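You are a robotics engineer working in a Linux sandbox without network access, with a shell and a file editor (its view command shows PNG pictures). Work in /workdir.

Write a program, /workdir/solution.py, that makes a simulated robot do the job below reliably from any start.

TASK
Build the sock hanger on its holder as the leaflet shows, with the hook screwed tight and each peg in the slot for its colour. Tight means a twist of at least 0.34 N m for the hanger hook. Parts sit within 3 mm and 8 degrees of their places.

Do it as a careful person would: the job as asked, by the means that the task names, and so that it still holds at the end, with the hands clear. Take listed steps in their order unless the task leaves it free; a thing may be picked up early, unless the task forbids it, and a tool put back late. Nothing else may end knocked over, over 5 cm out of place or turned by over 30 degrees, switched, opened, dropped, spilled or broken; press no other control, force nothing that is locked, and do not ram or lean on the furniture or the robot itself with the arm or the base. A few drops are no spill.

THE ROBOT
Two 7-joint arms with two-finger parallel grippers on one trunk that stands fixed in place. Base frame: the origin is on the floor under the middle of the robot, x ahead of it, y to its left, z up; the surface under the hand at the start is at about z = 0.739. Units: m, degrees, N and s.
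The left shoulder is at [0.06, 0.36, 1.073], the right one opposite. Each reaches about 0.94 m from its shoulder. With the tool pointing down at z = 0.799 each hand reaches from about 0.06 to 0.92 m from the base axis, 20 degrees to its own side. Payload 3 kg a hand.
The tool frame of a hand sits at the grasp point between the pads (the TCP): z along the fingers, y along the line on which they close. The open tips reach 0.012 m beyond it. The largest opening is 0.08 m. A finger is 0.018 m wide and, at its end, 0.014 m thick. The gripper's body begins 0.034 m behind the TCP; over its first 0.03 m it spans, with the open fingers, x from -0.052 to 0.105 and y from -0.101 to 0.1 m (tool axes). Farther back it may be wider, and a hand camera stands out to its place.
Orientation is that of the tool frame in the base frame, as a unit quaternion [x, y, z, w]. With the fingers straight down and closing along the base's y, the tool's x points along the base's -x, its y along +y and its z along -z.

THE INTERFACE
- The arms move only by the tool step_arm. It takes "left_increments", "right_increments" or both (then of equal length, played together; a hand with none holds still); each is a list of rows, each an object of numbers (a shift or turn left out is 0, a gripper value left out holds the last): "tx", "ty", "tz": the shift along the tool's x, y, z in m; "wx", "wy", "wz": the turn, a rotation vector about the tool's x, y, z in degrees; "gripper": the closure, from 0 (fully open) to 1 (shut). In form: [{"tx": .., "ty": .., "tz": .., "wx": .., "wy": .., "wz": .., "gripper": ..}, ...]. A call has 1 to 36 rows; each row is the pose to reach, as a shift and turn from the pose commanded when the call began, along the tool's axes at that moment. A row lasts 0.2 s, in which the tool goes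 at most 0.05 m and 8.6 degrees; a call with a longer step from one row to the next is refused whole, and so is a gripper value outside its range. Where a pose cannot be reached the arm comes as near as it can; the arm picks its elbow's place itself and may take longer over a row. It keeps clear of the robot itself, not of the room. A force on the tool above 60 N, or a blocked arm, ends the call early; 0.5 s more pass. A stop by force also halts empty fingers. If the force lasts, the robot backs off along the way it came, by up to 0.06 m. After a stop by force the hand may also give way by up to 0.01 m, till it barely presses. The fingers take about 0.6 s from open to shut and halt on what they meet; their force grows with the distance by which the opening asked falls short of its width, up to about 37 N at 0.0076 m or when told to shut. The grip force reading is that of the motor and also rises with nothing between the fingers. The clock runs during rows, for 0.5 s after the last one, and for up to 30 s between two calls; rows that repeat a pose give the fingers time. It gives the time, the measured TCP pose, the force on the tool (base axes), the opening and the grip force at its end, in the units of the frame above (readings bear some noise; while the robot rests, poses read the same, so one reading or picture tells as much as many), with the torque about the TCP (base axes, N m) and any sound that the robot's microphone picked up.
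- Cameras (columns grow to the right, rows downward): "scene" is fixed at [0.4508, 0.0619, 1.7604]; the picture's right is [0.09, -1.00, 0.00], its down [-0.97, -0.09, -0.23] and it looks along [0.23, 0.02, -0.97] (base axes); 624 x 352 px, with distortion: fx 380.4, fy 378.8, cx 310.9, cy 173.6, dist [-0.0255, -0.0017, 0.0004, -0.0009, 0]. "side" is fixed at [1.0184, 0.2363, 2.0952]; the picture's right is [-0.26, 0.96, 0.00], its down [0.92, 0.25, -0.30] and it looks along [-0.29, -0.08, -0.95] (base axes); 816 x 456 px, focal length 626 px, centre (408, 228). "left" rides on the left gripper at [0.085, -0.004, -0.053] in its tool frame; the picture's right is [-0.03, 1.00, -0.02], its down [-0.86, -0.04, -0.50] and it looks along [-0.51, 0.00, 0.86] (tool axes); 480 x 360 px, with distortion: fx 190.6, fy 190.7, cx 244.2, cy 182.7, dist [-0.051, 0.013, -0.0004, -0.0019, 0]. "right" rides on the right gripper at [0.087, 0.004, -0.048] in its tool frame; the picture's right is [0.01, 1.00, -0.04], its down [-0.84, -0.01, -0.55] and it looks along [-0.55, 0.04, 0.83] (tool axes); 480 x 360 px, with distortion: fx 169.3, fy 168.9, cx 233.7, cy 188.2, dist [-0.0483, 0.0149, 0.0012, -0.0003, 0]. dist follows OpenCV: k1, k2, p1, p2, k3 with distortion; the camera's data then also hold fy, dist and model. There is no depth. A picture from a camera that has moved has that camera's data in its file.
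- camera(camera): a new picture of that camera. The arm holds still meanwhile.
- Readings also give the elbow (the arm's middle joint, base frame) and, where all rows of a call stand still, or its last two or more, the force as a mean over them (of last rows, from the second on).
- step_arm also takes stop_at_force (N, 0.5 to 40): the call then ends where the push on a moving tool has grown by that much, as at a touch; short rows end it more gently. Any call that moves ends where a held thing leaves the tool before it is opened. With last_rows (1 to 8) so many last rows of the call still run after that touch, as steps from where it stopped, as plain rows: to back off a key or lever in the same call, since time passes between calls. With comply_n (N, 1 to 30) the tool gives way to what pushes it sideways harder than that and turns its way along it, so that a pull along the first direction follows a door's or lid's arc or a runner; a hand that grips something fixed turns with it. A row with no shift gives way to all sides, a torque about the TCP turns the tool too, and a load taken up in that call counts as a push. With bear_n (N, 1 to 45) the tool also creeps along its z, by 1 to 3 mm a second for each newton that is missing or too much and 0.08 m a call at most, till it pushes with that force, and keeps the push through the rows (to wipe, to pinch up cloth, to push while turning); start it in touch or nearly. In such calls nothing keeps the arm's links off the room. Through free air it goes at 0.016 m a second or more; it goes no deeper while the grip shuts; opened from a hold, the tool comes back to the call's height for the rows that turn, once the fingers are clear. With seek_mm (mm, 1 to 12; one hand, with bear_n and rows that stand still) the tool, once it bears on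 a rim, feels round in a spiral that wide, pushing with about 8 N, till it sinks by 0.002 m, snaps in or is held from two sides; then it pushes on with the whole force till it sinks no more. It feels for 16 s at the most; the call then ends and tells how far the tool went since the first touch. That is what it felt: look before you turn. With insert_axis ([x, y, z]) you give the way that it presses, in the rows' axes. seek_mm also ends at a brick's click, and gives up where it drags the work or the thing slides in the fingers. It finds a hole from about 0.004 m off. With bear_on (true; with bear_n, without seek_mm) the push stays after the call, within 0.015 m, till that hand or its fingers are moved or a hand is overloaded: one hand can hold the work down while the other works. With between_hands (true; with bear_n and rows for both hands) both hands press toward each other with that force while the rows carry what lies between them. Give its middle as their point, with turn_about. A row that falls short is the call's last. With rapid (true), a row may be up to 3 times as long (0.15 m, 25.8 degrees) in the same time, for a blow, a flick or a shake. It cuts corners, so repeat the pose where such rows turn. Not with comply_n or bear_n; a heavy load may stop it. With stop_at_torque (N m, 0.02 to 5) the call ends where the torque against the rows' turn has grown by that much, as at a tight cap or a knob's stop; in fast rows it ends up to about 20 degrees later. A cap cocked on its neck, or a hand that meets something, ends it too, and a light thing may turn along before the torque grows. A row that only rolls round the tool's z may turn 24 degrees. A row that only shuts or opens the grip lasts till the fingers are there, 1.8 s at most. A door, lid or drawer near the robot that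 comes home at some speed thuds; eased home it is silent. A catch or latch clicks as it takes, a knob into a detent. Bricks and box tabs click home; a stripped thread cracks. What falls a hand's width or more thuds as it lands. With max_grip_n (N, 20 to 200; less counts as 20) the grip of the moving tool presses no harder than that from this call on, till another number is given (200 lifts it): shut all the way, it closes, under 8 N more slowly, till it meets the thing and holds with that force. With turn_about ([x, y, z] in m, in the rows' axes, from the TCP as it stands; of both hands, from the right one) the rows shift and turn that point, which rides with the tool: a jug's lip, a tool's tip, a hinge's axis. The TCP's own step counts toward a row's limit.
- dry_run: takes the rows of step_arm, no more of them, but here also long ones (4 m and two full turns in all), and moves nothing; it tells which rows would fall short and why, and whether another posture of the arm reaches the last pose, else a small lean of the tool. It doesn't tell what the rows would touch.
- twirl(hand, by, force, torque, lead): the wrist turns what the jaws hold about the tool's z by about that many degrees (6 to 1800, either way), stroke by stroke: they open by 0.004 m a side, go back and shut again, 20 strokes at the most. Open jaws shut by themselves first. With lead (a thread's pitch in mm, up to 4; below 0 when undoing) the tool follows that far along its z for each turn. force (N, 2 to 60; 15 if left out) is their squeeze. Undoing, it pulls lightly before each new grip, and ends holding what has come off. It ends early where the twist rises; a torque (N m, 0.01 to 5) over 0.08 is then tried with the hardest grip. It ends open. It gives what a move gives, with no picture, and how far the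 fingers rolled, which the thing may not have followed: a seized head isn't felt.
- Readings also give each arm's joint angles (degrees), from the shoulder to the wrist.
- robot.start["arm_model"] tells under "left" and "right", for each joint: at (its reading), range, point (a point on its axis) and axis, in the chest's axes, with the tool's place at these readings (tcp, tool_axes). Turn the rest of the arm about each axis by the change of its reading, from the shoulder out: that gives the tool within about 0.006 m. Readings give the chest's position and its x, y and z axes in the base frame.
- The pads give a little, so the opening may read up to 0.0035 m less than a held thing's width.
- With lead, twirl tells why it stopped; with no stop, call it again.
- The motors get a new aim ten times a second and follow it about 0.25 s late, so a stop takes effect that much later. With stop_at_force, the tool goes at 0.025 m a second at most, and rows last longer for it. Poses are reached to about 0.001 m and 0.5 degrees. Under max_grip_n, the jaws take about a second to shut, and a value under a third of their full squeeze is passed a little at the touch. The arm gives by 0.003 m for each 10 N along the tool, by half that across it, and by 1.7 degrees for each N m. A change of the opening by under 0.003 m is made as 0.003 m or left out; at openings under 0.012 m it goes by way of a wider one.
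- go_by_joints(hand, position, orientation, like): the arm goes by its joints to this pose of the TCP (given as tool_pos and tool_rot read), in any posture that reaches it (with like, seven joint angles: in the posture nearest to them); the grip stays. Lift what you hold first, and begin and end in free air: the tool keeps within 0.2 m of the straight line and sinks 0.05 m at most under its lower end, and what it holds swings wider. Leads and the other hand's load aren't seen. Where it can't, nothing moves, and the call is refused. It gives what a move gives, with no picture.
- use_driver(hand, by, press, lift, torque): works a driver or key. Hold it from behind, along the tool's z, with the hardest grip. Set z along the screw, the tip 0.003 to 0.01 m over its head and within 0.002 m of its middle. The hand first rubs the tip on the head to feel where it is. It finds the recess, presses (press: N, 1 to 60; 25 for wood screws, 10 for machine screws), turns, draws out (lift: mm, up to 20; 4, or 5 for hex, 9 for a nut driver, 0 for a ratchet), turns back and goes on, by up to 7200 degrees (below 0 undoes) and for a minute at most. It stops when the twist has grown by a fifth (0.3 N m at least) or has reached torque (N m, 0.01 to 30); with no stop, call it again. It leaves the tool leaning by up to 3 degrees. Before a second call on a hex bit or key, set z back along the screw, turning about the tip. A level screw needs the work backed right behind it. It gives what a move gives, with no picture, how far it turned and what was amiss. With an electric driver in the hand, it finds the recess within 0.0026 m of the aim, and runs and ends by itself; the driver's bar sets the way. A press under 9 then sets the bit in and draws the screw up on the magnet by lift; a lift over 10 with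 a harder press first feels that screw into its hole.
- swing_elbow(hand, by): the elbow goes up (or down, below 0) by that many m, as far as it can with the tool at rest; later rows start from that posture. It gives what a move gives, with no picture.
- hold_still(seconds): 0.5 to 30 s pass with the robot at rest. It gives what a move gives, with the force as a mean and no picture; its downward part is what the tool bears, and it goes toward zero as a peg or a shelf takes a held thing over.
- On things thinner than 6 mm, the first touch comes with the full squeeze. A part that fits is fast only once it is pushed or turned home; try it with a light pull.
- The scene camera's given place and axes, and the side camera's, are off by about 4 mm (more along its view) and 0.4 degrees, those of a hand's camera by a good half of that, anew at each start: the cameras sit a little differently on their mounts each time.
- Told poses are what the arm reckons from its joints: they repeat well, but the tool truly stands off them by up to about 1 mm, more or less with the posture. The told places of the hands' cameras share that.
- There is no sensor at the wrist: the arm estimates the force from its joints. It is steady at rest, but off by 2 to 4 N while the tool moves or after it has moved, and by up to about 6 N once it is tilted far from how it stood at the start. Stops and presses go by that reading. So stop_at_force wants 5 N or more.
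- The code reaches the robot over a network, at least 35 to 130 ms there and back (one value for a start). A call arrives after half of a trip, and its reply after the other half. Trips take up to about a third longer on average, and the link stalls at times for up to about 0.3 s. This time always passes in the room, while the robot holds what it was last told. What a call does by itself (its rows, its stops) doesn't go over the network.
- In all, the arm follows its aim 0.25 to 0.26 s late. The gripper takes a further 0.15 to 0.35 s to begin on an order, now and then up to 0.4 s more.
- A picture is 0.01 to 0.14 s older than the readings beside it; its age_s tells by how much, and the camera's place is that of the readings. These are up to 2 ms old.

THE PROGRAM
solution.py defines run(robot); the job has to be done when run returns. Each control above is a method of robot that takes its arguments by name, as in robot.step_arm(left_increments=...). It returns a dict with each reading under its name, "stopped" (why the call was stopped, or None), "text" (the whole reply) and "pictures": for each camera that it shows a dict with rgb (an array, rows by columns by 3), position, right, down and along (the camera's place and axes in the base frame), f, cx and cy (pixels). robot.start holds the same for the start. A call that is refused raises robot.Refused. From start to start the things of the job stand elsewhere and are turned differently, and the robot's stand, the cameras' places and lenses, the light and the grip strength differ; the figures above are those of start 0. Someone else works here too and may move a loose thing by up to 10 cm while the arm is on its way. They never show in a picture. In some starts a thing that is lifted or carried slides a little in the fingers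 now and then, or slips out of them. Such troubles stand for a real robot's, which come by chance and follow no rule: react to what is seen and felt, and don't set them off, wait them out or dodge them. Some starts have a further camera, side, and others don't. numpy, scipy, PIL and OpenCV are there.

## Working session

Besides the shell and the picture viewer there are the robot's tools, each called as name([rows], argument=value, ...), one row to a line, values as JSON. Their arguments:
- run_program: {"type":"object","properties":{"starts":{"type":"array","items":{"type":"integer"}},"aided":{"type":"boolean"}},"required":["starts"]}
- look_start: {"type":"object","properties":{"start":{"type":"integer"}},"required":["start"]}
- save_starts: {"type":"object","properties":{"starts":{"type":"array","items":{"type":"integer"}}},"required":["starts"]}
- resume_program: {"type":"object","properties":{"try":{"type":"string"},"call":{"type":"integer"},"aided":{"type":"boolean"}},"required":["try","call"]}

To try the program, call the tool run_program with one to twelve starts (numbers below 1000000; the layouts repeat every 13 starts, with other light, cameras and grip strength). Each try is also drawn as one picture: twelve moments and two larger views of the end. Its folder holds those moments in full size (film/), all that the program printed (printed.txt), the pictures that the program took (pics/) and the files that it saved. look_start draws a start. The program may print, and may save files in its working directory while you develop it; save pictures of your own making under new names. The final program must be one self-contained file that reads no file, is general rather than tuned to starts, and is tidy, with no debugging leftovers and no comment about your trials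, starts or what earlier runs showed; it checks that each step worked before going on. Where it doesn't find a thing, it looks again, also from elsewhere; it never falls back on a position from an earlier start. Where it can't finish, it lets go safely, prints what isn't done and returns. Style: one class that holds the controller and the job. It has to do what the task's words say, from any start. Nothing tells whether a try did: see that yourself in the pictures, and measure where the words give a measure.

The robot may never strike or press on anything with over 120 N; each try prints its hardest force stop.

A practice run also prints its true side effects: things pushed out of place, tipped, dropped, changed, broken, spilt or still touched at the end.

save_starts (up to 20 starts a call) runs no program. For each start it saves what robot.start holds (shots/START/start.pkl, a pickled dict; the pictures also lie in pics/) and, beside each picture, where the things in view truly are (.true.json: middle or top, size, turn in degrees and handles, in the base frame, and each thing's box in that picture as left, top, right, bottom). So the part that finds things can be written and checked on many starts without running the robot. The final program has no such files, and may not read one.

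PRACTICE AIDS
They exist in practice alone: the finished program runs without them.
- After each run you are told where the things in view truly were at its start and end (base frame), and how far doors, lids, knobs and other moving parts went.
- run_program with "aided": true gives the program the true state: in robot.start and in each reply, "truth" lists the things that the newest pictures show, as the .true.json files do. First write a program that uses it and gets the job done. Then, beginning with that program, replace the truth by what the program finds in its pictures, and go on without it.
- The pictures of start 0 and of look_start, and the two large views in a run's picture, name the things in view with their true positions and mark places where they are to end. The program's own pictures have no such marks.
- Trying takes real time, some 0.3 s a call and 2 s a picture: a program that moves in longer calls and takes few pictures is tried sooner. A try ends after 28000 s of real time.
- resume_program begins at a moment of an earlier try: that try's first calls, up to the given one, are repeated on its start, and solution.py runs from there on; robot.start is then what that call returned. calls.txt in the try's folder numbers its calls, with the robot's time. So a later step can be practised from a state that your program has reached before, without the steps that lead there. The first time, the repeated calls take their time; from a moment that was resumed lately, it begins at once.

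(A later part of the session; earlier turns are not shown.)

```bash
cd /workdir; wc src/*.py; cat dev/ed.py; cat src/p1*.py src/p2*.py
```

```text
   148    726   5509 src/p1_geom.py
   244   1699  12503 src/p2_shapes.py
   190   1234   9884 src/p3_vision.py
   462   3171  24778 src/p4_find.py
   313   2236  16748 src/p5_plan.py
   802   5134  43858 src/p6_job.py
  2159  14200 113280 total
def sub(f,a,b,n=1):
    f='/workdir/src/'+f if '/' not in f else f
    s=open(f).read(); assert a in s,('missing',a[:60]); assert n==0 or s.count(a)==n,('count',s.count(a),a[:60]); open(f,'w').write(s.replace(a,b))
def between(f,a,b,new):
    f='/workdir/src/'+f if '/' not in f else f
    s=open(f).read(); i=s.index(a); j=s.index(b,i+1); open(f,'w').write(s[:i]+new+s[j:])
G,S,V,F,P,J='p1_geom.py p2_shapes.py p3_vision.py p4_find.py p5_plan.py p6_job.py'.split()
"""Builds the sock hanger on its holder: hub, four arms, hook and twelve pegs.

Poses are 4 x 4 matrices in the base frame, lengths are metres and angles degrees.
Every part has a small solid model. Its pose comes from fitting the model's edges to
pictures of the hand cameras; grips are chosen by reach and clearance.
"""
from contextlib import suppress
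from functools import lru_cache
from itertools import permutations, product
from types import SimpleNamespace as Record

import cv2
import numpy as np
from numpy.linalg import inv as inverse
from scipy import ndimage
from scipy.optimize import linear_sum_assignment
from scipy.spatial.transform import Rotation

HANDS = ("left", "right")
SIDES = {"left": 1, "right": -1}
X, Y, Z = np.eye(3)
MM = 0.001
FULL_OPENING = 0.08
PIXEL_OFFSET = 0.5
TABLE_HEIGHT = 0.739
TABLE_SIDES = np.array(list(product((-0.07, 0.2), (-0.57, 0.57), [0])))
AREA = np.array([[0.40, -0.70], [1.20, 0.76]])

SHOULDER = np.array([0.06, 0.36, 1.073])
UPPER_ARM, FOREARM, WRIST_OFFSET, WRIST_BACK = 0.3266, 0.3928, 0.088, 0.207
ROLL_MIDDLE, ROLL_RANGE = -45.0, 164.0

# Boxes round the gripper's body, its camera and the wrist, in mm in the tool frame.
HAND_FRONT = [((-19, -101, -50), (19, 101, -34)), ((-52, -28, -80), (-19, 28, -35)),
              ((62, -24, -80), (108, 24, -33))]
HAND_BACK = [((-26, -102, -75), (26, 102, -55)), ((-32, -104, -106), (32, 104, -75)),
             ((30, -24, -110), (108, 24, -80)), ((-52, -52, -250), (52, 52, -106))]
MARGIN_COSTS = {1: np.inf, 3: 6.0, 6: 2.0, 12: 0.7}
REGRIP_COST = 6.0
ROUGH_COST = 45.0
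MOST_MOVES = 60
DRAG_HEIGHT = 10 * MM
CLEAR_HEIGHT = 0.14

GIVE_PER_NEWTON = 0.45 * MM
PUSH_FIT_LENGTH = 27 * MM
PUSH_FIT_FORCE = 48.0
PROBES = MM * np.array([(0, 0), (0, 1.7), (0, -1.7), (0, 3.4), (0, -3.4), (7, 0), (-7, 0), (0, 5), (0, -5)])
SOCKET_PLAY = 2.85
THREAD_LEAD = 1.7 * MM
TIGHT_TWIST = 0.6
TIP_EDGE = MM * np.array([7, 0, 11.5])
CAMERA_IN_TOOL = np.array([0.085, 0.0, -0.05])
PARKED = np.array([0.55, 0.66, 1.06])
PARKED_JOINTS = [-31, 5, 0, 113, 0, 61, -31]
OVERVIEW = (("right", 0.62, -0.25), ("right", 0.60, 0.0), ("left", 0.62, 0.42), ("left", 0.62, 0.2), ("left", 0.60, 0.0))

# Sizes of the kit in mm; one common scale factor is measured at every start.
SIZE = Record(
    socket=41.63, socket_hole=27.79, socket_top=62.5, socket_depth=15.0,
    strip_width=28.37, strip_top=6.8,
    post_in=139.0, post_out=154.17, post_width=28.33, post_top=67.1,
    hub=51.63, hub_bottom=11.5, hub_top=29.45, spigot=26.8, stud=10.8, stud_top=53.0,
    hub_corner=4.34, hub_hole=10.1, hub_hole_at=17.12,
    arm_length=140.94, arm_width=21.07, arm_bottom=13.4, arm_top=22.55, foot=11.5,
    tenon=9.64, tenon_at=-64.73, arm_seat=17.15,
    slot_length=16.67, slot_width=10.81, slot_first=-22.82, slot_pitch=32.37,
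    rack_length=148.7, rack_width=91.7, rack_top=78.5, rack_board=7.0,
    rack_pitch=43.75, rack_row=45.8,
    head=19.3, head_height=10.6, neck=10.0, neck_width=15.2, neck_thickness=9.6,
    legs=15.5, legs_width=13.3, legs_thickness=8.4, jaws=56.0, jaws_width=9.0, peg_length=72.0, peg_tip=6.2,
    flange=50.8, flange_top=4.4, boss=28.9, boss_top=21.5,
    wire=7.2, ring=18.75, ring_at=54.5, ring_from=-33.7, stem_top=29.4,
    sheet_width=405.0, sheet_height=330.0, sheet_lean=30.0,
)
MIDDLE = {"hub": (0, 0, 19), "arm": (0, 0, 16), "hook": (0, 0, 16), "peg": (0, 0, -18)}
SYMMETRY = {"hub": 4, "arm": 1, "hook": 1, "peg": 2, "holder": 4, "rack": 2}
SPINE = {"hub": [(0, 0, 6), (0, 0, 26), (0, 0, 46)], "arm": [(x, 0, 18) for x in range(-63, 64, 21)],
         "hook": [(0, 0, 14), (18, 0, 54), (0, 0, 73), (-18, 0, 54)], "peg": [(0, 0, z) for z in range(6, -70, -18)]}
PLAN_VIEW = MM * np.array([0, -150, 62])
PEG_TINTS = {"red": (0.7, -0.3, -0.4), "yellow": (0.4, 0.25, -0.65), "blue": (-0.4, 0.03, 0.37)}


# ---------------------------------------------------------------------------- geometry

def unit(v):
    v = np.asarray(v, float)
    return v / np.maximum(np.linalg.norm(v, axis=-1, keepdims=True), 1e-12)


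def shift(v):
    pose = np.eye(4)
    pose[:3, 3] = v
    return pose


def turn(axis, degrees=1.0):
    pose = np.eye(4)
    pose[:3, :3] = cv2.Rodrigues(np.radians(np.asarray(axis, float) * degrees))[0]
    return pose


def apply(pose, points):
    return np.asarray(points, float) @ pose[:3, :3].T + pose[:3, 3]


def rotation_of(pose):
    """The rotation vector of a pose, in degrees."""
    return Rotation.from_matrix(pose[:3, :3]).as_rotvec(degrees=True)


def gap(a, b):
    """The distance and the angle between two poses."""
    cosine = (np.sum(a[:3, :3] * b[:3, :3]) - 1) / 2
    return np.linalg.norm(a[:3, 3] - b[:3, 3]), np.degrees(np.arccos(np.clip(cosine, -1, 1)))


def blend(a, b, share):
    step = inverse(a) @ b
    return a @ shift(share * step[:3, 3]) @ turn(rotation_of(step), share)


def angle_between(a, b):
    return np.degrees(np.arccos(np.clip(unit(a) @ unit(b), -1, 1)))


def tilt_between(a, b):
    """How much two poses of a part differ in which way is up."""
    return angle_between(a[2, :3], b[2, :3])


def heading(v):
    return np.degrees(np.arctan2(v[1], v[0]))


def wrapped(degrees, period=360.0):
    return (degrees + period / 2) % period - period / 2


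def levelled(pose):
    return shift(pose[:3, 3]) @ turn(Z, heading(pose[:3, 0]))


def pointing_down(position, yaw=0.0, pitch=0.0):
    """A tool pose; at yaw 0 its camera is on the robot's side, pitch points it ahead."""
    return shift(position) @ turn(Z, yaw) @ turn(Y, 180 - pitch)


# ------------------------------------------------------------------------- part models
# An edge sample is a row of: point, tangent, the normals of its two faces, the radius
# it is rounded with, and the widths of its two faces. Outlines of round bodies have no
# normals, and their radius is signed for the side.

def straight_edge(start, end, normals, widths, radius=0.0, trim=2.0, spacing=3.0):
    start, end = np.array(start, float), np.array(end, float)
    length = np.linalg.norm(end - start)
    along = (end - start) / length
    trim = min(trim, 0.35 * length)
    steps = np.linspace(trim, length - trim, max(2, int(round(length) / spacing)))
    inset = radius * (normals[0] + normals[1])
    return [np.r_[start + s * along - inset, along, normals[0], normals[1], radius, widths]
            for s in steps]


def box_edges(low, high, bevel=0.0, corner=0.0, spacing=3.0):
    bounds, axes, rows = np.array([low, high], float), np.eye(3), []
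    extent = bounds[1] - bounds[0]
    for k, side_a, side_b in product(range(3), (0, 1), (0, 1)):
        a, b = (k + 1) % 3, (k + 2) % 3
        start = bounds[0, k] * axes[k] + bounds[side_a, a] * axes[a] + bounds[side_b, b] * axes[b]
        normals = (2 * side_a - 1) * axes[a], (2 * side_b - 1) * axes[b]
        rows += straight_edge(start, start + extent[k] * axes[k], normals, extent[[b, a]],
                              corner if k == 2 else bevel, 2.0 + round(corner) / 2, spacing)
    return rows


def hole_edges(centre, length, width, depth, facing=1):
    rows = []
    for (across, along, a, b), side in product(((X, Y, length, width), (Y, X, width, length)), (-1, 1)):
        middle = np.array(centre, float) + side * across * a / 2
        rows += straight_edge(middle - along * b / 2, middle + along * b / 2,
                              (facing * Z, -side * across), (20, depth), spacing=2.0)
    return rows


def round_outline(start, end, radius, trim=1.5):
    return [row for side in (-1, 1)
            for row in straight_edge(start, end, (0 * Z, 0 * Z), (0, 0), side * radius, trim, 2.0)]


def cylinder_edges(diameter, bottom, top, bevel=0.8):
    rows = round_outline(bottom * Z, top * Z, diameter / 2)
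    for angle in np.linspace(0, 2 * np.pi, 48 if diameter > 25 else 24, endpoint=False):
        out = np.array([np.cos(angle), np.sin(angle), 0])
        for height, face in ((bottom, -Z), (top, Z)):
            point = out * diameter / 2 + height * Z - bevel * (out + face)
            rows.append(np.r_[point, np.cross(Z, out), face, out, bevel, diameter, top - bottom])
    return rows


def block(length, width, bottom, top, x=0.0, y=0.0):
    return (x - length / 2, y - width / 2, bottom), (x + length / 2, y + width / 2, top)


def holder_model(s):
    post_at, post = (s.post_in + s.post_out) / 2, s.post_out - s.post_in
    boxes = [block(s.socket, s.socket, s.strip_top, s.socket_top),
             block(2 * s.post_out, s.strip_width, 0, s.strip_top),
             block(s.strip_width, 2 * s.post_out, 0, s.strip_top)]
    for side in (-1, 1):
        boxes += [block(post, s.post_width, 0, s.post_top, x=side * post_at),
                  block(s.post_width, post, 0, s.post_top, y=side * post_at)]
    edges = hole_edges(s.socket_top * Z, s.socket_hole, s.socket_hole, s.socket_depth)
    for number, box in enumerate(boxes):
        edges += [row for row in box_edges(*box, 0.5, 0.5, 8.0 if number in (1, 2) else 4.0)
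                  if row[2] > box[0][2] + 1]
    return edges, boxes, [], []


def hub_model(s):
    boxes = [block(s.hub, s.hub, s.hub_bottom, s.hub_top), block(s.spigot, s.spigot, 0, s.hub_bottom)]
    edges = box_edges(*boxes[0], 0.5, s.hub_corner) + box_edges(*boxes[1], 0.5, 1.0)
    for out in (X, Y, -X, -Y):
        edges += hole_edges(out * s.hub_hole_at + s.hub_top * Z, s.hub_hole, s.hub_hole, 13)
    edges += round_outline(s.hub_top * Z, s.stud_top * Z, s.stud / 2)
    return edges, boxes, [(s.stud / 2, s.hub_top, s.stud_top)], []


def arm_model(s):
    half, thickness = s.arm_length / 2, s.arm_top - s.arm_bottom
    foot = block(s.foot, s.arm_width, 0, s.arm_bottom + 2, x=half - s.foot / 2)
    tenon = block(s.tenon, s.tenon, 0, s.arm_bottom + 2, x=s.tenon_at)
    edges = box_edges(*block(s.arm_length, s.arm_width, s.arm_bottom, s.arm_top), 0.5, 3.0, 4.0)
    edges += [row for row in box_edges(*foot, 0.5, 2.0) + box_edges(*tenon, 0.3, 0.3, 2.0)
              if row[2] < s.arm_bottom]
    rail = (s.arm_width - s.slot_width) / 2
    boxes = [foot, tenon] + [block(s.arm_length, rail, s.arm_bottom, s.arm_top,
                                   y=side * (s.arm_width - rail) / 2) for side in (-1, 1)]
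    ends = [-half]
    for x in s.slot_first + s.slot_pitch * np.arange(3):
        ends += [x - s.slot_length / 2, x + s.slot_length / 2]
        edges += hole_edges((x, 0, s.arm_top), s.slot_length, s.slot_width, thickness)
        edges += hole_edges((x, 0, s.arm_bottom), s.slot_length, s.slot_width, thickness, -1)
    for a, b in np.reshape(ends + [half], (-1, 2)):
        boxes.append(block(b - a, s.arm_width, s.arm_bottom, s.arm_top, x=(a + b) / 2))
    return edges, boxes, [], []


def rack_model(s):
    board = block(s.rack_length, s.rack_width, s.rack_top - s.rack_board, s.rack_top)
    edges = [row for row in box_edges(*board, 0.5, 3.0, 4.0) if row[2] > s.rack_top - 1]
    base = block(s.rack_length + 8, s.rack_width + 8, 0, 5)
    return edges, [base, block(s.rack_length, s.rack_width, 0, s.rack_top)], [], []


def peg_model(s):
    """The origin is under the head; the flat body hangs below, wide along x."""
    edges = cylinder_edges(s.head, 0, s.head_height)
    profile = np.array([(s.neck_width, s.neck_thickness, 0), (s.neck_width, s.neck_thickness, s.neck),
                        (s.legs_width, s.legs_thickness, s.legs), (s.jaws_width, s.legs_thickness, s.jaws),
                        (s.peg_tip, s.legs_thickness, s.peg_length)])
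    for a, b in product((-1, 1), repeat=2):
        corners = profile * (a / 2, b / 2, -1)
        for start, end in zip(corners, corners[1:]):
            edges += straight_edge(start, end, (a * X, b * Y), (0, 0), trim=1.0)
    boxes = [block(width, thickness, -depth, 0) for width, thickness, depth in profile[1:]]
    edges += [row for row in box_edges(*boxes[-1], spacing=2.0) if row[2] < 1 - s.peg_length]
    return edges, boxes, [(s.head / 2, 0, s.head_height)], []


def hook_model(s):
    """The origin is under the flange; the ring lies in the x-z plane and is closed at +x."""
    angles = np.radians(np.linspace(s.ring_from, 204, 11))
    wire = [s.boss_top * Z, s.stem_top * Z]
    wire += [s.ring_at * Z + s.ring * (np.cos(a) * X + np.sin(a) * Z) for a in angles]
    edges = cylinder_edges(s.flange, 0, s.flange_top, 1.2) + cylinder_edges(s.boss, 1, s.boss_top, 1.2)
    for start, end in zip(wire, wire[1:]):
        edges += round_outline(start, end, s.wire / 2, trim=1.0)
    cylinders = [(s.flange / 2, 0, s.flange_top), (s.boss / 2, 0, s.boss_top)]
    beads = [np.r_[start + t * (end - start), s.wire / 2]
             for start, end in zip(wire, wire[1:]) for t in (0.0, 0.5)] + [np.r_[wire[-1], s.wire / 2]]
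    return edges, [], cylinders, beads


def leaflet_model(s):
    """The origin is the middle of the sheet's lower edge; z runs up the sheet and x goes into it."""
    corner = Y * s.sheet_width / 2
    edges = straight_edge(-corner, corner, (-X, -Z), (0, 0), spacing=8.0)
    for side in (-1, 1):
        edges += straight_edge(side * corner, side * corner + 100 * Z, (-X, side * Y), (0, 0), spacing=5.0)
    return edges, [block(2, s.sheet_width + 20, z, z + 10, x=1) for z in np.arange(0, s.sheet_height, 10)], [], []


@lru_cache(maxsize=None)
def model(kind):
    """Edge samples and solids (boxes, cylinders round z, beads) of a kind of part, unscaled."""
    edges, boxes, cylinders, beads = {
        "holder": holder_model, "hub": hub_model, "arm": arm_model, "rack": rack_model,
        "peg": peg_model, "hook": hook_model, "leaflet": leaflet_model}[kind](SIZE)
    edges, boxes = np.reshape(edges, (-1, 15)), MM * np.reshape(boxes, (-1, 2, 3))
    cylinders, beads = MM * np.reshape(cylinders, (-1, 3)), MM * np.reshape(beads, (-1, 4))
    circle = np.array([turn(Z, angle)[:3, 0] for angle in range(0, 360, 20)])
    ball = unit([p for p in product((-1, 0, 1), repeat=3) if any(p)])
    pieces = [np.array(list(product(*box.T))) for box in boxes]
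    pieces += [np.vstack([radius * circle + z * Z for z in ends]) for radius, *ends in cylinders]
    pieces += [np.vstack([bead[:3] + bead[3] * ball for bead in beads[i:i + 3]])
               for i in range(0, len(beads) - 1, 2)]
    corners = np.vstack(pieces)
    return Record(points=MM * edges[:, :3], tangents=edges[:, 3:6], normals_a=edges[:, 6:9],
                  normals_b=edges[:, 9:12], radii=MM * edges[:, 12], widths=MM * edges[:, 13:],
                  boxes=boxes, cylinders=cylinders, beads=beads, corners=corners,
                  piece_ends=np.cumsum([len(piece) for piece in pieces])[:-1],
                  middle=MM * np.array(MIDDLE.get(kind, (0, 0, 60))),
                  reach=np.linalg.norm(corners, axis=1).max())


@lru_cache(maxsize=None)
def rests(kind):
    """The poses, unscaled, in which a part can lie on the plane z = 0 with its middle over the origin."""
    shape, poses = model(kind), []
    for azimuth in {"hub": (0,), "arm": (90, 270, 0, 180), "hook": range(0, 360, 30), "peg": (0, 90)}[kind]:
        plane = np.array([turn(Z, azimuth)[:3, 0], Z])
        profile = (shape.corners - shape.middle) @ plane.T
        hull = cv2.convexHull(np.float32(profile / MM).round(2))[:, 0] * MM
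        for a, b in zip(hull, np.roll(hull, -1, 0)):
            along = unit(b - a)
            foot = a - (a @ along) * along
            up = -unit(foot) @ plane
            stable = a @ along < -2 * MM and b @ along > 2 * MM and foot[0] > -0.1 * MM
            if stable and all(angle_between(up, pose[2, :3]) > 5 for pose in poses):
                axis = unit(np.cross(up, Z)) if abs(up[2]) < 0.9999 else X
                poses.append(shift(np.linalg.norm(foot) * Z) @ turn(axis, angle_between(up, Z))
                             @ shift(-shape.middle))
    return poses


@lru_cache(maxsize=None)
def inner_points(kind):
    """Points that fill a part evenly, unscaled and from its middle."""
    shape = model(kind)
    points = np.random.default_rng(0).uniform(shape.corners.min(0), shape.corners.max(0), (3000, 1, 3))
    radius, bottom, top = shape.cylinders.T
    inside = ((points > shape.boxes[:, 0]) & (points < shape.boxes[:, 1])).all(-1).any(1)
    inside |= ((np.linalg.norm(points[..., :2], axis=-1) < radius) & (points[..., 2] > bottom) & (points[..., 2] < top)).any(1)
    return np.vstack([points[inside, 0][:80], shape.beads[:, :3], shape.beads[:, :3]]) - shape.middle


def new_part(kind, pose, colour=None, carrier=None):
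    return Record(kind=kind, pose=pose, colour=colour, carrier=carrier)


def is_upright(part):
    return angle_between(part.pose[:3, 2], Z) < 2.5


def scaled(pose, scale):
    return shift(pose[:3, 3] * (scale - 1)) @ pose


def middle_of(part, scale):
    return apply(part.pose, scale * model(part.kind).middle)


def hidden_by(boxes, cylinders, eye, points):
    """Which of the sight lines from the eye to the points run through one of the solids."""
    rays = points - eye
    rays = np.where(np.abs(rays) < 1e-9, 1e-9, rays)
    cuts = (boxes[None] - eye) / rays[:, None, None]
    enter, leave = cuts.min(2).max(-1), cuts.max(2).min(-1)
    hidden = ((enter < leave) & (enter < 1) & (leave > 0)).any(1)
    for radius, bottom, top in cylinders:
        cuts = np.sort((np.array([bottom, top]) - eye[2]) / rays[:, 2:], 1).clip(0, 1)
        nearest = (-rays[:, :2] @ eye[:2] / (rays[:, :2] ** 2).sum(1)).clip(cuts[:, 0], cuts[:, 1])
        inside = np.linalg.norm(eye[:2] + nearest[:, None] * rays[:, :2], axis=1) < radius
        hidden |= inside & (cuts[:, 0] < cuts[:, 1])
    return hidden


def finger_boxes(opening):
    """The two fingers in the tool frame."""
    boxes = []
    for side in (-1, 1):
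        for half, inner, outer, back, front in ((9, 0, 14, -8, 11), (9.5, 3, 19, -20, -8), (11, 4, 26, -36, -20)):
            ys = sorted((side * (opening / MM / 2 + inner), side * (opening / MM / 2 + outer)))
            boxes.append([(-half, ys[0], back), (half, ys[1], front)])
    return MM * np.array(boxes)


def grown(boxes, margin):
    return boxes + margin * np.array([[-1], [1]])
```

```bash
cd /workdir; cat src/p4*.py
```

```text
# ---------------------------------------------------------------------- finding things

def white_balance(pictures):
    pixels = np.vstack([rgb[::2, ::2].reshape(-1, 3) for rgb in pictures]).astype(np.float32)
    pixels = pixels[pixels.max(1) < 250]
    white = np.median(pixels[pixels.min(1) >= np.percentile(pixels.min(1), 96)], axis=0)
    return white.mean() / white


def ramp(values, zero, one):
    return np.clip((values - zero) / (one - zero), 0, 1)


def colour_match(rgb, colour):
    """How well white-balanced pixels match a colour of the kit, from 0 to 1."""
    red, green, blue = np.moveaxis(np.log(rgb + 4), -1, 0)
    if colour == "teal":
        return ramp(green - red, 0.1, 0.35) * ramp(blue - green, 0.22, 0.12) * ramp(blue - green, -0.5, -0.3)
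    if colour == "blue":
        return ramp(blue - red, 0.1, 0.35) * ramp(blue - green, 0.08, 0.2)
    if colour == "red":
        return ramp(red - green, 0.55, 0.8)
    if colour == "yellow":
        return ramp(green - blue, 0.5, 0.75) * ramp(red - green, 0.36, 0.22)
    return ramp(rgb.min(-1) / (rgb.max(-1) + 1), 0.62, 0.8)


def colour_map(view, colour, table):
    rgb = cv2.GaussianBlur(np.float32(view.rgb * view.balance), (0, 0), 0.6)
    match = colour_match(rgb, colour)
    pixels, shown = project(view, level_grid(table, 0.02)[8:-10])
    if shown.any():
        ground = np.median(sample(rgb, pixels)[shown], axis=0)
        if colour == "white":
            match *= ramp(rgb.min(-1) / ground.min(), 1.15, 1.6)
        elif colour_match(ground, colour) > 0.1:
            match *= ramp(rgb.max(-1) / ground.max(), 1.15, 1.5)
    return match.astype(np.float32)


def level_grid(height, cell):
    x, y = np.meshgrid(*(np.arange(low, high, cell) for low, high in AREA.T), indexing="ij")
    return np.stack([x, y, np.full_like(x, height)], -1)


def edge_field(views, height, cell):
    """Edge directions on a level plane, as doubled-angle vectors averaged over the views."""
    grid = level_grid(height, cell)
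    total, count = np.zeros(grid.shape[:2] + (2,), np.float32), np.full(grid.shape[:2], 0.05, np.float32)
    for view in views:
        pixels, shown = project(view, grid)
        flat = np.log(sample(view.rgb, pixels) + np.float32(20))
        dx, dy = (cv2.Sobel(flat, -1, *order) / 8 for order in ((0, 1), (1, 0)))
        field = np.stack([(dx * dx - dy * dy).sum(-1), 2 * (dx * dy).sum(-1)], -1)
        weight = shown * unit(camera_of(view)[:3, 3] - grid)[..., 2] ** 6
        total += field * (weight / ((dx * dx + dy * dy).sum(-1) + 0.04 ** 2))[..., None]
        count += weight
    return cv2.GaussianBlur(total / count[..., None], (0, 0), 1.2)


def search_upright(body, views, table, scale, count, cell=2 * MM):
    """The likeliest poses of parts that stand on the table, by their level edges: (score, pose)."""
    points, tangents = [], []
    for part in body:
        shape = model(part.kind)
        on_top = shape.normals_a[:, 2] + shape.normals_b[:, 2] > 0.9
        points.append(apply(part.pose, scale * (shape.points + shape.radii[:, None]
                                                * (shape.normals_a + shape.normals_b))[on_top]))
        tangents.append(shape.tangents[on_top])
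    points, tangents = np.vstack(points), np.vstack(tangents)
    upper = points[:, 2] > (points[:, 2].min() + points[:, 2].max()) / 2
    layers = [(layer, edge_field(views, table + points[layer, 2].mean(), cell)) for layer in (upper, ~upper)]
    half = int(np.linalg.norm(points[:, :2], axis=1).max() / cell) + 2
    yaws = np.arange(0, 360 / SYMMETRY[body[0].kind], 200 / half)
    scores = np.zeros((len(yaws),) + layers[0][1].shape[:2], np.float32)
    for (number, yaw), (layer, field) in product(enumerate(yaws), layers):
        cells = np.round(apply(turn(Z, yaw), points[layer])[:, :2] / cell).astype(int) + half
        doubled = 2 * (np.arctan2(tangents[layer, 1], tangents[layer, 0]) + np.radians(yaw + 90))
        for channel, values in enumerate((np.cos(doubled), np.sin(doubled))):
            kernel = np.zeros((2 * half + 1,) * 2, np.float32)
            np.add.at(kernel, tuple(cells.T), values / len(points))
            scores[number] += cv2.filter2D(field[..., channel], -1, kernel, borderType=cv2.BORDER_CONSTANT)
    best, found = scores.max(0), []
    for _ in range(count):
        i, j = np.unravel_index(best.argmax(), best.shape)
        place = np.r_[AREA[0] + cell * np.array([i, j]), table]
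        found.append((best[i, j], shift(place) @ turn(Z, yaws[scores[:, i, j].argmax()])))
        best[max(i - 12, 0):i + 13, max(j - 12, 0):j + 13] = -1
    return found


def silhouette(kind, pose, view, scale):
    """The part's filled outline in a picture, cropped, with the crop's first pixel."""
    shape = model(kind)
    pixels = project(view, apply(pose, scale * shape.corners))[0].clip(-200, 1000)
    corner = np.floor(pixels.min(0)).astype(int)
    mask = np.zeros(np.ceil(pixels.max(0) - corner).astype(int)[::-1] + 1, np.uint8)
    for piece in np.split(np.int32(16 * (pixels - corner)), shape.piece_ends):
        cv2.fillConvexPoly(mask, cv2.convexHull(piece), 1, shift=4)
    return mask, corner


def crop(image, corner, size):
    """A window of an image, zero where it lies outside."""
    return cv2.warpAffine(image, np.float32([[1, 0, -corner[0]], [0, 1, -corner[1]]]),
                          (int(size[0]), int(size[1])), flags=cv2.INTER_NEAREST)


def evidence(view, colour, table, scale, known):
    """Per pixel: 1 where the colour shows, -1 where it doesn't, 0 where known things cover it."""
    match = 2 * colour_map(view, colour, table) - 1
    for part in known:
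        if project(view, apply(part.pose, scale * model(part.kind).corners))[1].any():
            mask, corner = silhouette(part.kind, part.pose, view, scale)
            covered = cv2.dilate(crop(mask, -corner, match.shape[::-1]), np.ones((3, 3))) > 0
            may_show = part.kind in ("holder", "rack") or part.colour not in (colour, None)
            match[covered] = match[covered].clip(-0.1, 1 if may_show else 0)
    for box in grown(finger_boxes(view.opening), 3 * MM) if view.tool is not None else ():
        pixels = project(view, apply(view.tool, list(product(*box.T))))[0]
        cv2.fillConvexPoly(match, cv2.convexHull(np.int32(pixels)), 0)
    return match


def patches(view, match, table, smallest, largest):
    """The patches of a colour on the table whose areas (mm^2) are in range: (promise, place)."""
    _, labels, stats, centres = cv2.connectedComponentsWithStats(np.uint8(match > 0.2))
    places = on_level(view, centres, table + 0.015)
    local = apply(inverse(camera_of(view)), places)
    areas = stats[:, 4] * (local[:, 2] / MM / view.focal[0]) ** 2 * unit(local)[:, 2]
    inside = (places[:, :2] > AREA[0]).all(1) & (places[:, :2] < AREA[1]).all(1)
    whole = (stats[:, :2] > 0).all(1) & (stats[:, :2] + stats[:, 2:4] < match.shape[::-1]).all(1)
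    promises = whole + np.bincount(labels.ravel(), match.ravel()) / stats[:, 4] * areas / (areas + 2 * smallest)
    return [(promises[n], places[n]) for n in range(1, len(areas)) if inside[n] and smallest < areas[n] < largest]


def silhouette_score(part, views, matches, scale):
    """The evidence under the part's outline, and the outline's area."""
    score = area = 0
    for view, match in zip(views, matches):
        mask, corner = silhouette(part.kind, part.pose, view, scale)
        under = crop(match, corner, mask.shape[::-1]) * mask
        score, area = score + under.sum(), area + np.abs(under).sum()
    return score, max(area, 1)


def guesses(kind, view, match, place, table, scale, count):
    """The resting poses near a place whose outlines cover the evidence best."""
    margin = int(0.05 * view.focal[0] / np.linalg.norm(camera_of(view)[:3, 3] - place))
    found = []
    for rest, yaw in product(rests(kind), range(0, 360, 6 if kind == "arm" else 12)):
        part = new_part(kind, shift([*place[:2], table]) @ turn(Z, yaw) @ scaled(rest, scale))
        mask, corner = silhouette(kind, part.pose, view, scale)
        window = crop(match, corner - margin, np.array(mask.shape[::-1]) + 2 * margin)
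        _, score, _, at = cv2.minMaxLoc(cv2.matchTemplate(window, np.float32(mask), cv2.TM_CCORR))
        middle = middle_of(part, scale)
        moved = on_level(view, project(view, middle)[0] + at - margin, middle[2])[0]
        found.append((score, shift(moved - middle) @ part.pose))
    return unlike_poses(kind, [pose for _, pose in sorted(found, key=lambda entry: -entry[0])], 40, count)


def unlike_poses(kind, poses, angle, count):
    """The first so many poses that are turned from each other by more than an angle."""
    chosen = []
    for pose in poses:
        if len(chosen) < count and all(gap(twin, other)[1] > angle for twin in twins(kind, pose) for other in chosen):
            chosen.append(pose)
    return chosen


def twins(kind, pose):
    """The poses in which a part looks the same."""
    return [pose @ turn(Z, 360 * n / SYMMETRY[kind]) for n in range(SYMMETRY[kind])]


def look_alikes(part):
    """Poses that a fit can mistake for one another: an arm slid along itself or turned end for end."""
    slides = product((0, 180), (0, -6, 6, -13, 13, -19, 19)) if part.kind == "arm" else [(0, 0)]
    return [part.pose @ turn(Z, yaw) @ shift(x * MM * X) for yaw, x in slides]


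def best_match(candidates, views, matches, table, scale, known, tumbled=False):
    """Fits each of the guessed parts to the pictures, and gives the one that explains them best."""
    heights = relief(known, table, scale)[1]
    for part in candidates:
        lean = 8 if tumbled or part.kind == "hook" else 0
        fit([part], views, scale, (10, 10, 5 if tumbled else 0.3, lean, lean, 10), (5, 4, 3), known)
        result = fit([part], views, scale, (3, 3, 1, lean, lean, 5), (3, 2, 2), known)
        score, area = silhouette_score(part, views, matches, scale)
        part.share = result.share * (result.count > 30 and lowest_of(part, scale) > table - 5 * MM)
        part.cover = score / area
        floats = depth_in(heights, apply(part.pose, scale * part_points(part.kind))).max() < -5 * MM
        part.merit = max(score, 0) * part.share ** 2 * (0.4 if floats else 1.2 if is_upright(part) else 1)
    return max(candidates, key=lambda part: part.merit)


def identify(kinds, views, matches, place, table, scale, known):
    """The part that best explains the patch at a place, or None."""
    best = best_match([new_part(kind, pose) for kind in kinds for view, match in zip(views[:2], matches)
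                       for pose in guesses(kind, view, match, place, table, scale, 6)], views, matches, table, scale, known)
    best = best_match([new_part(best.kind, pose) for pose in look_alikes(best)], views, matches, table, scale, known)
    if best.share < 0.55 or best.cover < 0.3:
        return None
    if is_upright(best):
        best.pose = levelled(shift((table - best.pose[2, 3]) * Z) @ best.pose)
    return best


def find_loose(kinds, colour, views, table, scale, known):
    """Looks for loose parts of one colour, at most one for each entry of kinds."""
    kinds, found, tried = list(kinds), [], []
    while kinds:
        matches = {id(view): evidence(view, colour, table, scale, known + found) for view in views}
        seeds = [seed for view in views
                 for seed in patches(view, matches[id(view)], table, 450, 14000)]
        part = None
        for _, place in sorted(seeds, key=lambda seed: -seed[0]):
            if sum(np.linalg.norm(place - other) < 0.03 for other in tried) > 1 or len(tried) > 20:
                continue
            chosen = best_views(views, place, known, scale)
            shown = [matches[id(view)] for view in chosen]
            there = [crop(match, project(view, place)[0] - 12, (25, 25)).max() > 0.5 for view, match in zip(chosen, shown)]
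            if np.mean(there) > 0.6:
                part = identify(sorted(set(kinds)), chosen, shown, place, table, scale, known + found)
                if part is not None:
                    break
                tried.append(place)
        if part is None:
            break
        part.colour = colour
        found.append(part)
        kinds.remove(part.kind)
    return found


def votes_for(points, views, matches):
    """How many pictures show the colour at each point; one that shows another colour counts twice against it."""
    votes = 0
    for view, match in zip(views, matches):
        pixels, shown = project(view, points)
        votes += shown * sample(np.minimum(match, 2 * match), pixels)
    return votes


def slender(votes, cell):
    """Votes on a grid, less those for a volume far thicker than an arm, which a pale floor gives."""
    return votes - 2 * ndimage.gaussian_filter(votes.clip(-2, 3), 0.024 / cell).clip(0)


def colour_spots(colour, views, near, ground, scale, known):
    """Places on or over the ground where several pictures show a colour that known things don't explain."""
    matches = [evidence(view, colour, near[2], scale, known) for view in views]
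    for view, match in zip(views, matches):
        if colour == "white" and match.max() > 0:
            match[match > 0] *= depth_in(ground, on_level(view, np.argwhere(match > 0)[:, ::-1], near[2]) * (1, 1, 0))
    grid = np.array([level_grid(near[2] + z * MM, 6 * MM) for z in range(6, 125, 7)])
    votes = votes_for(grid, views, matches)
    votes = slender(votes, 6 * MM) if colour == "white" else votes
    mass = ndimage.gaussian_filter((votes - 1).clip(0, 2), 2)
    promises, places = mass * (mass > 0.005) / (0.15 + np.linalg.norm(grid - near, axis=-1)), []
    while promises.any() and len(places) < 12:
        places.append(grid[np.unravel_index(promises.argmax(), promises.shape)])
        promises[np.linalg.norm((grid - places[-1]) * (1, 1, 0.5), axis=-1) < 0.07] = 0
    return places


def tumbled_guesses(kind, views, matches, place, table, scale):
    """Poses of any tilt near a place in which a part keeps within the colour in all pictures, by random climbs."""
    cell, random = 3 * MM, np.random.default_rng(len(views))
    corner = np.r_[place[:2] - 50 * cell, table - 2 * cell]
    grid = corner + cell * np.moveaxis(np.indices((101, 101, 64)), 0, -1)
    votes = votes_for(grid, views, matches)
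    votes = slender(votes, cell) if kind == "arm" else votes
    votes = ndimage.gaussian_filter(np.where(grid[..., 2] < table, -2, votes.clip(-2)), 0.7)
    points = scale * inner_points(kind)

    def scores_of(turns, middles):
        cells = np.int32((points @ turns.transpose(0, 2, 1) + middles[:, None] - corner) / cell + 0.5)
        return votes[tuple(cells.clip(0, np.array(votes.shape) - 1).T)].mean(0)

    chances = np.exp(2 * votes - (np.linalg.norm(grid - place, axis=-1) / 0.05) ** 2).ravel()
    middles = random.choice(grid.reshape(-1, 3), 3000, p=chances / chances.sum())
    turns = Rotation.from_quat(random.normal(size=(3000, 4))).as_matrix()
    scores = scores_of(turns, middles)
    for size in np.geomspace(1, 0.1, 70):
        new_turns = Rotation.from_rotvec(random.normal(0, 0.4 * size, middles.shape)).as_matrix() @ turns
        new_middles = middles + random.normal(0, 0.008 * size, middles.shape)
        new_scores = scores_of(new_turns, new_middles)
        better = new_scores > scores
        turns[better], middles[better], scores[better] = new_turns[better], new_middles[better], new_scores[better]
        best = np.argsort(-scores)[:int(0.97 * len(scores))]
        turns, middles, scores = turns[best], middles[best], scores[best]
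    poses = [shift(middle) @ turn(rotation_of(axes)) @ shift(-scale * model(kind).middle) for axes, middle in zip(turns, middles)]
    return unlike_poses(kind, poses, 20, 30)


def find_tumbled(part, views, place, table, scale, known):
    """The pose of a part that lies near a place in whatever way and on whatever thing, or None."""
    def best_of(poses):
        return best_match([new_part(part.kind, pose) for pose in poses], views, matches, table, scale, known, tumbled=True)

    matches = [evidence(view, part.colour, table, scale, known) for view in views]
    middle = scale * MM * np.mean(SPINE[part.kind], axis=0)
    axis, yaws = (X, (0, 180)) if part.kind == "arm" else (Z, (0,))
    resting = [pose for view, match in zip(views, matches) for pose in guesses(part.kind, view, match, place, table, scale, 3)]
    resting += [pose for rack in known if (rack.kind, part.kind) == ("rack", "peg")
                for pose in rack_places(rack.pose, scale) if np.linalg.norm(pose[:3, 3] - place) < 0.05]
    best = best_of(resting + tumbled_guesses(part.kind, views, matches, place, table, scale))
    best = best_of(best.pose @ shift(middle) @ turn(axis, roll) @ turn(Z, yaw) @ shift(-middle)
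                   for roll, yaw in product(range(0, 360, 30), yaws))
    best = best_of(look_alikes(best))
    if best.share < 0.6 or best.cover < 0.35:
        return None
    return levelled(best.pose) if is_upright(best) else best.pose


def holder_guesses(views):
    starts = [start for lift in (-0.008, 0, 0.008) for start in search_upright(
        [new_part("holder", np.eye(4))], views, TABLE_HEIGHT + lift, 1.0, 2)]
    return [pose for _, pose in sorted(starts, key=lambda start: -start[0])[:3]]


def fit_holder(poses, views):
    """The holder fitted from the best of some guessed poses, with the kit's scale and the cameras' mounts."""
    results = []
    for pose in poses:
        holder = new_part("holder", pose)
        mounts = {hand: np.eye(4) for hand in HANDS}
        copies = [Record(**{**vars(view), "mount": mounts[view.hand]}) for view in views]
        result = fit([holder], copies, 1.0, (10, 10, 10, 0, 0, 5), (7, 6, 5, 4, 3, 3, 2, 2, 2), calibrate=True)
        results.append(Record(holder=holder, mounts=mounts, **vars(result)))
    return max(results, key=lambda result: result.share)


def rack_places(rack_pose, scale):
    return [rack_pose @ shift(scale * MM * np.array([i * SIZE.rack_pitch, j * SIZE.rack_row, SIZE.rack_top]))
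            for i, j in product((-1, 0, 1), (-0.5, 0.5))]


def rack_matches(body, views, table, scale):
    """The poses in which the pictures show a rack with its pegs, the best first."""
    def moved(pose):
        return [new_part(part.kind, pose @ inverse(body[0].pose) @ part.pose) for part in body]

    matches = []
    for _, pose in search_upright(moved(np.eye(4)), views, table, scale, 5):
        chosen = best_views(views, apply(pose, 0.06 * Z), [], scale)
        for trial in (moved(pose @ shift(n * scale * MM * SIZE.rack_pitch * X)) for n in (-1, 0, 1)):
            matches.append((fit(trial, chosen, scale, (5, 5, 0, 0, 0, 4), (6, 4, 3, 2, 2)).share, trial[0].pose))
    return [pose for share, pose in sorted(matches, key=lambda match: -match[0]) if share > 0.55]


def find_racks(views, table, scale):
    """Up to two racks, each followed by its six pegs."""
    def loaded(pose):
        rack = new_part("rack", pose)
        return [rack] + [new_part("peg", place, carrier=rack) for place in rack_places(pose, scale)]

    poses = rack_matches(loaded(np.eye(4)), views, table, scale)
    poses = poses[:1] + [pose for pose in poses if gap(pose, poses[0])[0] > 0.095][:1]
    return [part for pose in poses for part in loaded(pose)]


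def refind_rack(body, views, table, scale, known):
    """Finds a rack with its pegs again after it has been moved; tells whether it did."""
    was = body[0].pose
    taken = [part.pose for part in known if part.kind == "rack" and part is not body[0]]
    for pose in rack_matches(body, views, table, scale):
        if all(gap(pose, other)[0] > 0.08 for other in taken):
            motion = min(twins("rack", pose), key=lambda twin: gap(twin, was)[1]) @ inverse(was)
            for part in body:
                part.pose = motion @ part.pose
            return True
    return False


def measure_held(part, view, scale, others):
    """The pose in the tool of a part between the fingers; it may have slid or turned on the pads."""
    best = 0.45, part.pose
    for x, z, pitch in sorted(product((0, -6, 6), (0, -4, 5), (0, -10, 10, -20, 20)), key=np.linalg.norm):
        trial = new_part(part.kind, view.tool @ shift(MM * (x * X + z * Z)) @ turn(Y, pitch) @ inverse(view.tool) @ part.pose)
        result = fit([trial], [view], scale, (1.5, 0.5, 1.5, 0.05, 3, 0.1), (6, 4, 3, 2, 2), others, view.tool)
        if result.share > best[0] + 0.05:
            best = result.share, trial.pose
        if best[0] > 0.7:
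            break
    return inverse(view.tool) @ best[1]


def find_leaflet(views, table, scale, known):
    """The leaflet, found as a white sheet of its width that stands on the table, or None."""
    half, lean = SIZE.sheet_width / 2, turn(Y, SIZE.sheet_lean)
    across = np.linspace(12 - half, half - 12, 9)
    inside = [(0, y, 10) for y in across] + [(0, side * (half - 12), z) for side in (-1, 1) for z in (30, 60, 90)]
    outside = [(0, y, -12) for y in across] + [(0, side * (half + 14), z) for side in (-1, 1) for z in (10, 30, 50)]
    poses = np.array([shift((x, y, table)) @ turned for turned in [turn(Z, yaw) @ lean for yaw in range(-18, 19, 3)]
                      for x in np.arange(0.76, 1.14, 0.01) for y in np.arange(-0.4, 0.5, 0.015)])
    points = placed(poses, MM * np.array(inside + outside))
    total, count = 0, 0.5
    for view in views:
        pixels, shown = project(view, points)
        total, count = total + shown * sample(evidence(view, "white", table, scale, known), pixels), count + shown
    scores = (total / count) @ np.repeat((1, -1), len(inside)) / (2 * len(inside))
    leaflet = new_part("leaflet", poses[scores.argmax()])
    fit([leaflet], views, 1.0, (20, 20, 0, 0, 0, 4), (6, 5, 4, 3, 2), known, leaflet.pose @ inverse(lean))
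    return leaflet if scores.max() > 0.3 else None


def table_top(parts, centre, scale):
    """A map of where the table surely is: between the things that stand on it, and to the sides of its centre."""
    points = [apply(part.pose, scale * model(part.kind).points) for part in parts] + [centre + TABLE_SIDES]
    ground = np.zeros(np.int32(cells_of(AREA[1])), np.uint8)
    return cv2.fillConvexPoly(ground, cv2.convexHull(np.int32(cells_of(np.vstack(points))[:, ::-1])), 1)


def colour_at(views, point):
    """The white-balanced colour of a point in the nearest view that shows it, or None."""
    patch = point + 2 * MM * np.array([X, Y, -X, -Y, 0 * X])
    for view in sorted(views, key=lambda view: np.linalg.norm(camera_of(view)[:3, 3] - point)):
        if in_sight(view, patch, [], 1.0).all():
            return np.median(sample(view.rgb, project(view, patch)[0]), axis=0) * view.balance
    return None


def tint_of(rgb):
    logs = np.log(np.asarray(rgb) + 4.0)
    return logs - logs.mean(-1, keepdims=True)


def nearest_colour(rgb):
    """The peg colour that a sample shows, or None if it is too pale."""
    strength, name = max((tint_of(rgb) @ unit(tint), name) for name, tint in PEG_TINTS.items())
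    return name if strength > 0.15 else None


def share_out_colours(samples):
    """Names the colours of samples that hold equally many of each peg colour."""
    tints = tint_of(samples)
    names = list(PEG_TINTS) * (len(samples) // len(PEG_TINTS))
    wanted = np.array([PEG_TINTS[name] for name in names])
    costs = np.linalg.norm((tints - tints.mean(0))[:, None] - (wanted - wanted.mean(0)), axis=-1) ** 2
    return [names[n] for n in linear_sum_assignment(costs)[1]]


def read_plan(view, leaflet):
    """The pegs' colours from the hub outward in the leaflet's view from above, or None."""
    sideways, upward = np.meshgrid(np.arange(-110, 111), np.arange(-55, 76))
    sheet = PLAN_VIEW + MM * np.stack([0 * upward, sideways, upward], -1)
    flat = np.float32(sample(view.rgb, project(view, apply(leaflet.pose, sheet))[0]))
    tints = tint_of(flat) - np.median(tint_of(flat[:, 70:150]), axis=(0, 1))
    teal = cv2.GaussianBlur(tints[..., 1] - tints[..., 0], (0, 0), 6) * (np.abs(sideways) < 45) * (np.abs(upward) < 20)
    hub = np.array(np.unravel_index(teal.argmax(), teal.shape)[::-1])
    diagonals = unit(list(product((-1, 1), repeat=2)))
    radii = (SIZE.hub_hole_at - SIZE.tenon_at + SIZE.slot_first + SIZE.slot_pitch * np.arange(3))[:, None, None]
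    tints, readings = cv2.GaussianBlur(np.float32(tints), (0, 0), 1.5), []
    for size, order in product(np.arange(0.34, 0.45, 0.005), permutations(PEG_TINTS)):
        dots = sample(tints, hub + size * radii * diagonals).mean(1)
        wanted = np.array([PEG_TINTS[name] for name in order])
        readings.append((np.sum(dots * unit(wanted - wanted.mean(0))), order))
    score, order = max(readings)
    return order if teal.max() > 0.2 and score > 0.2 else None
```

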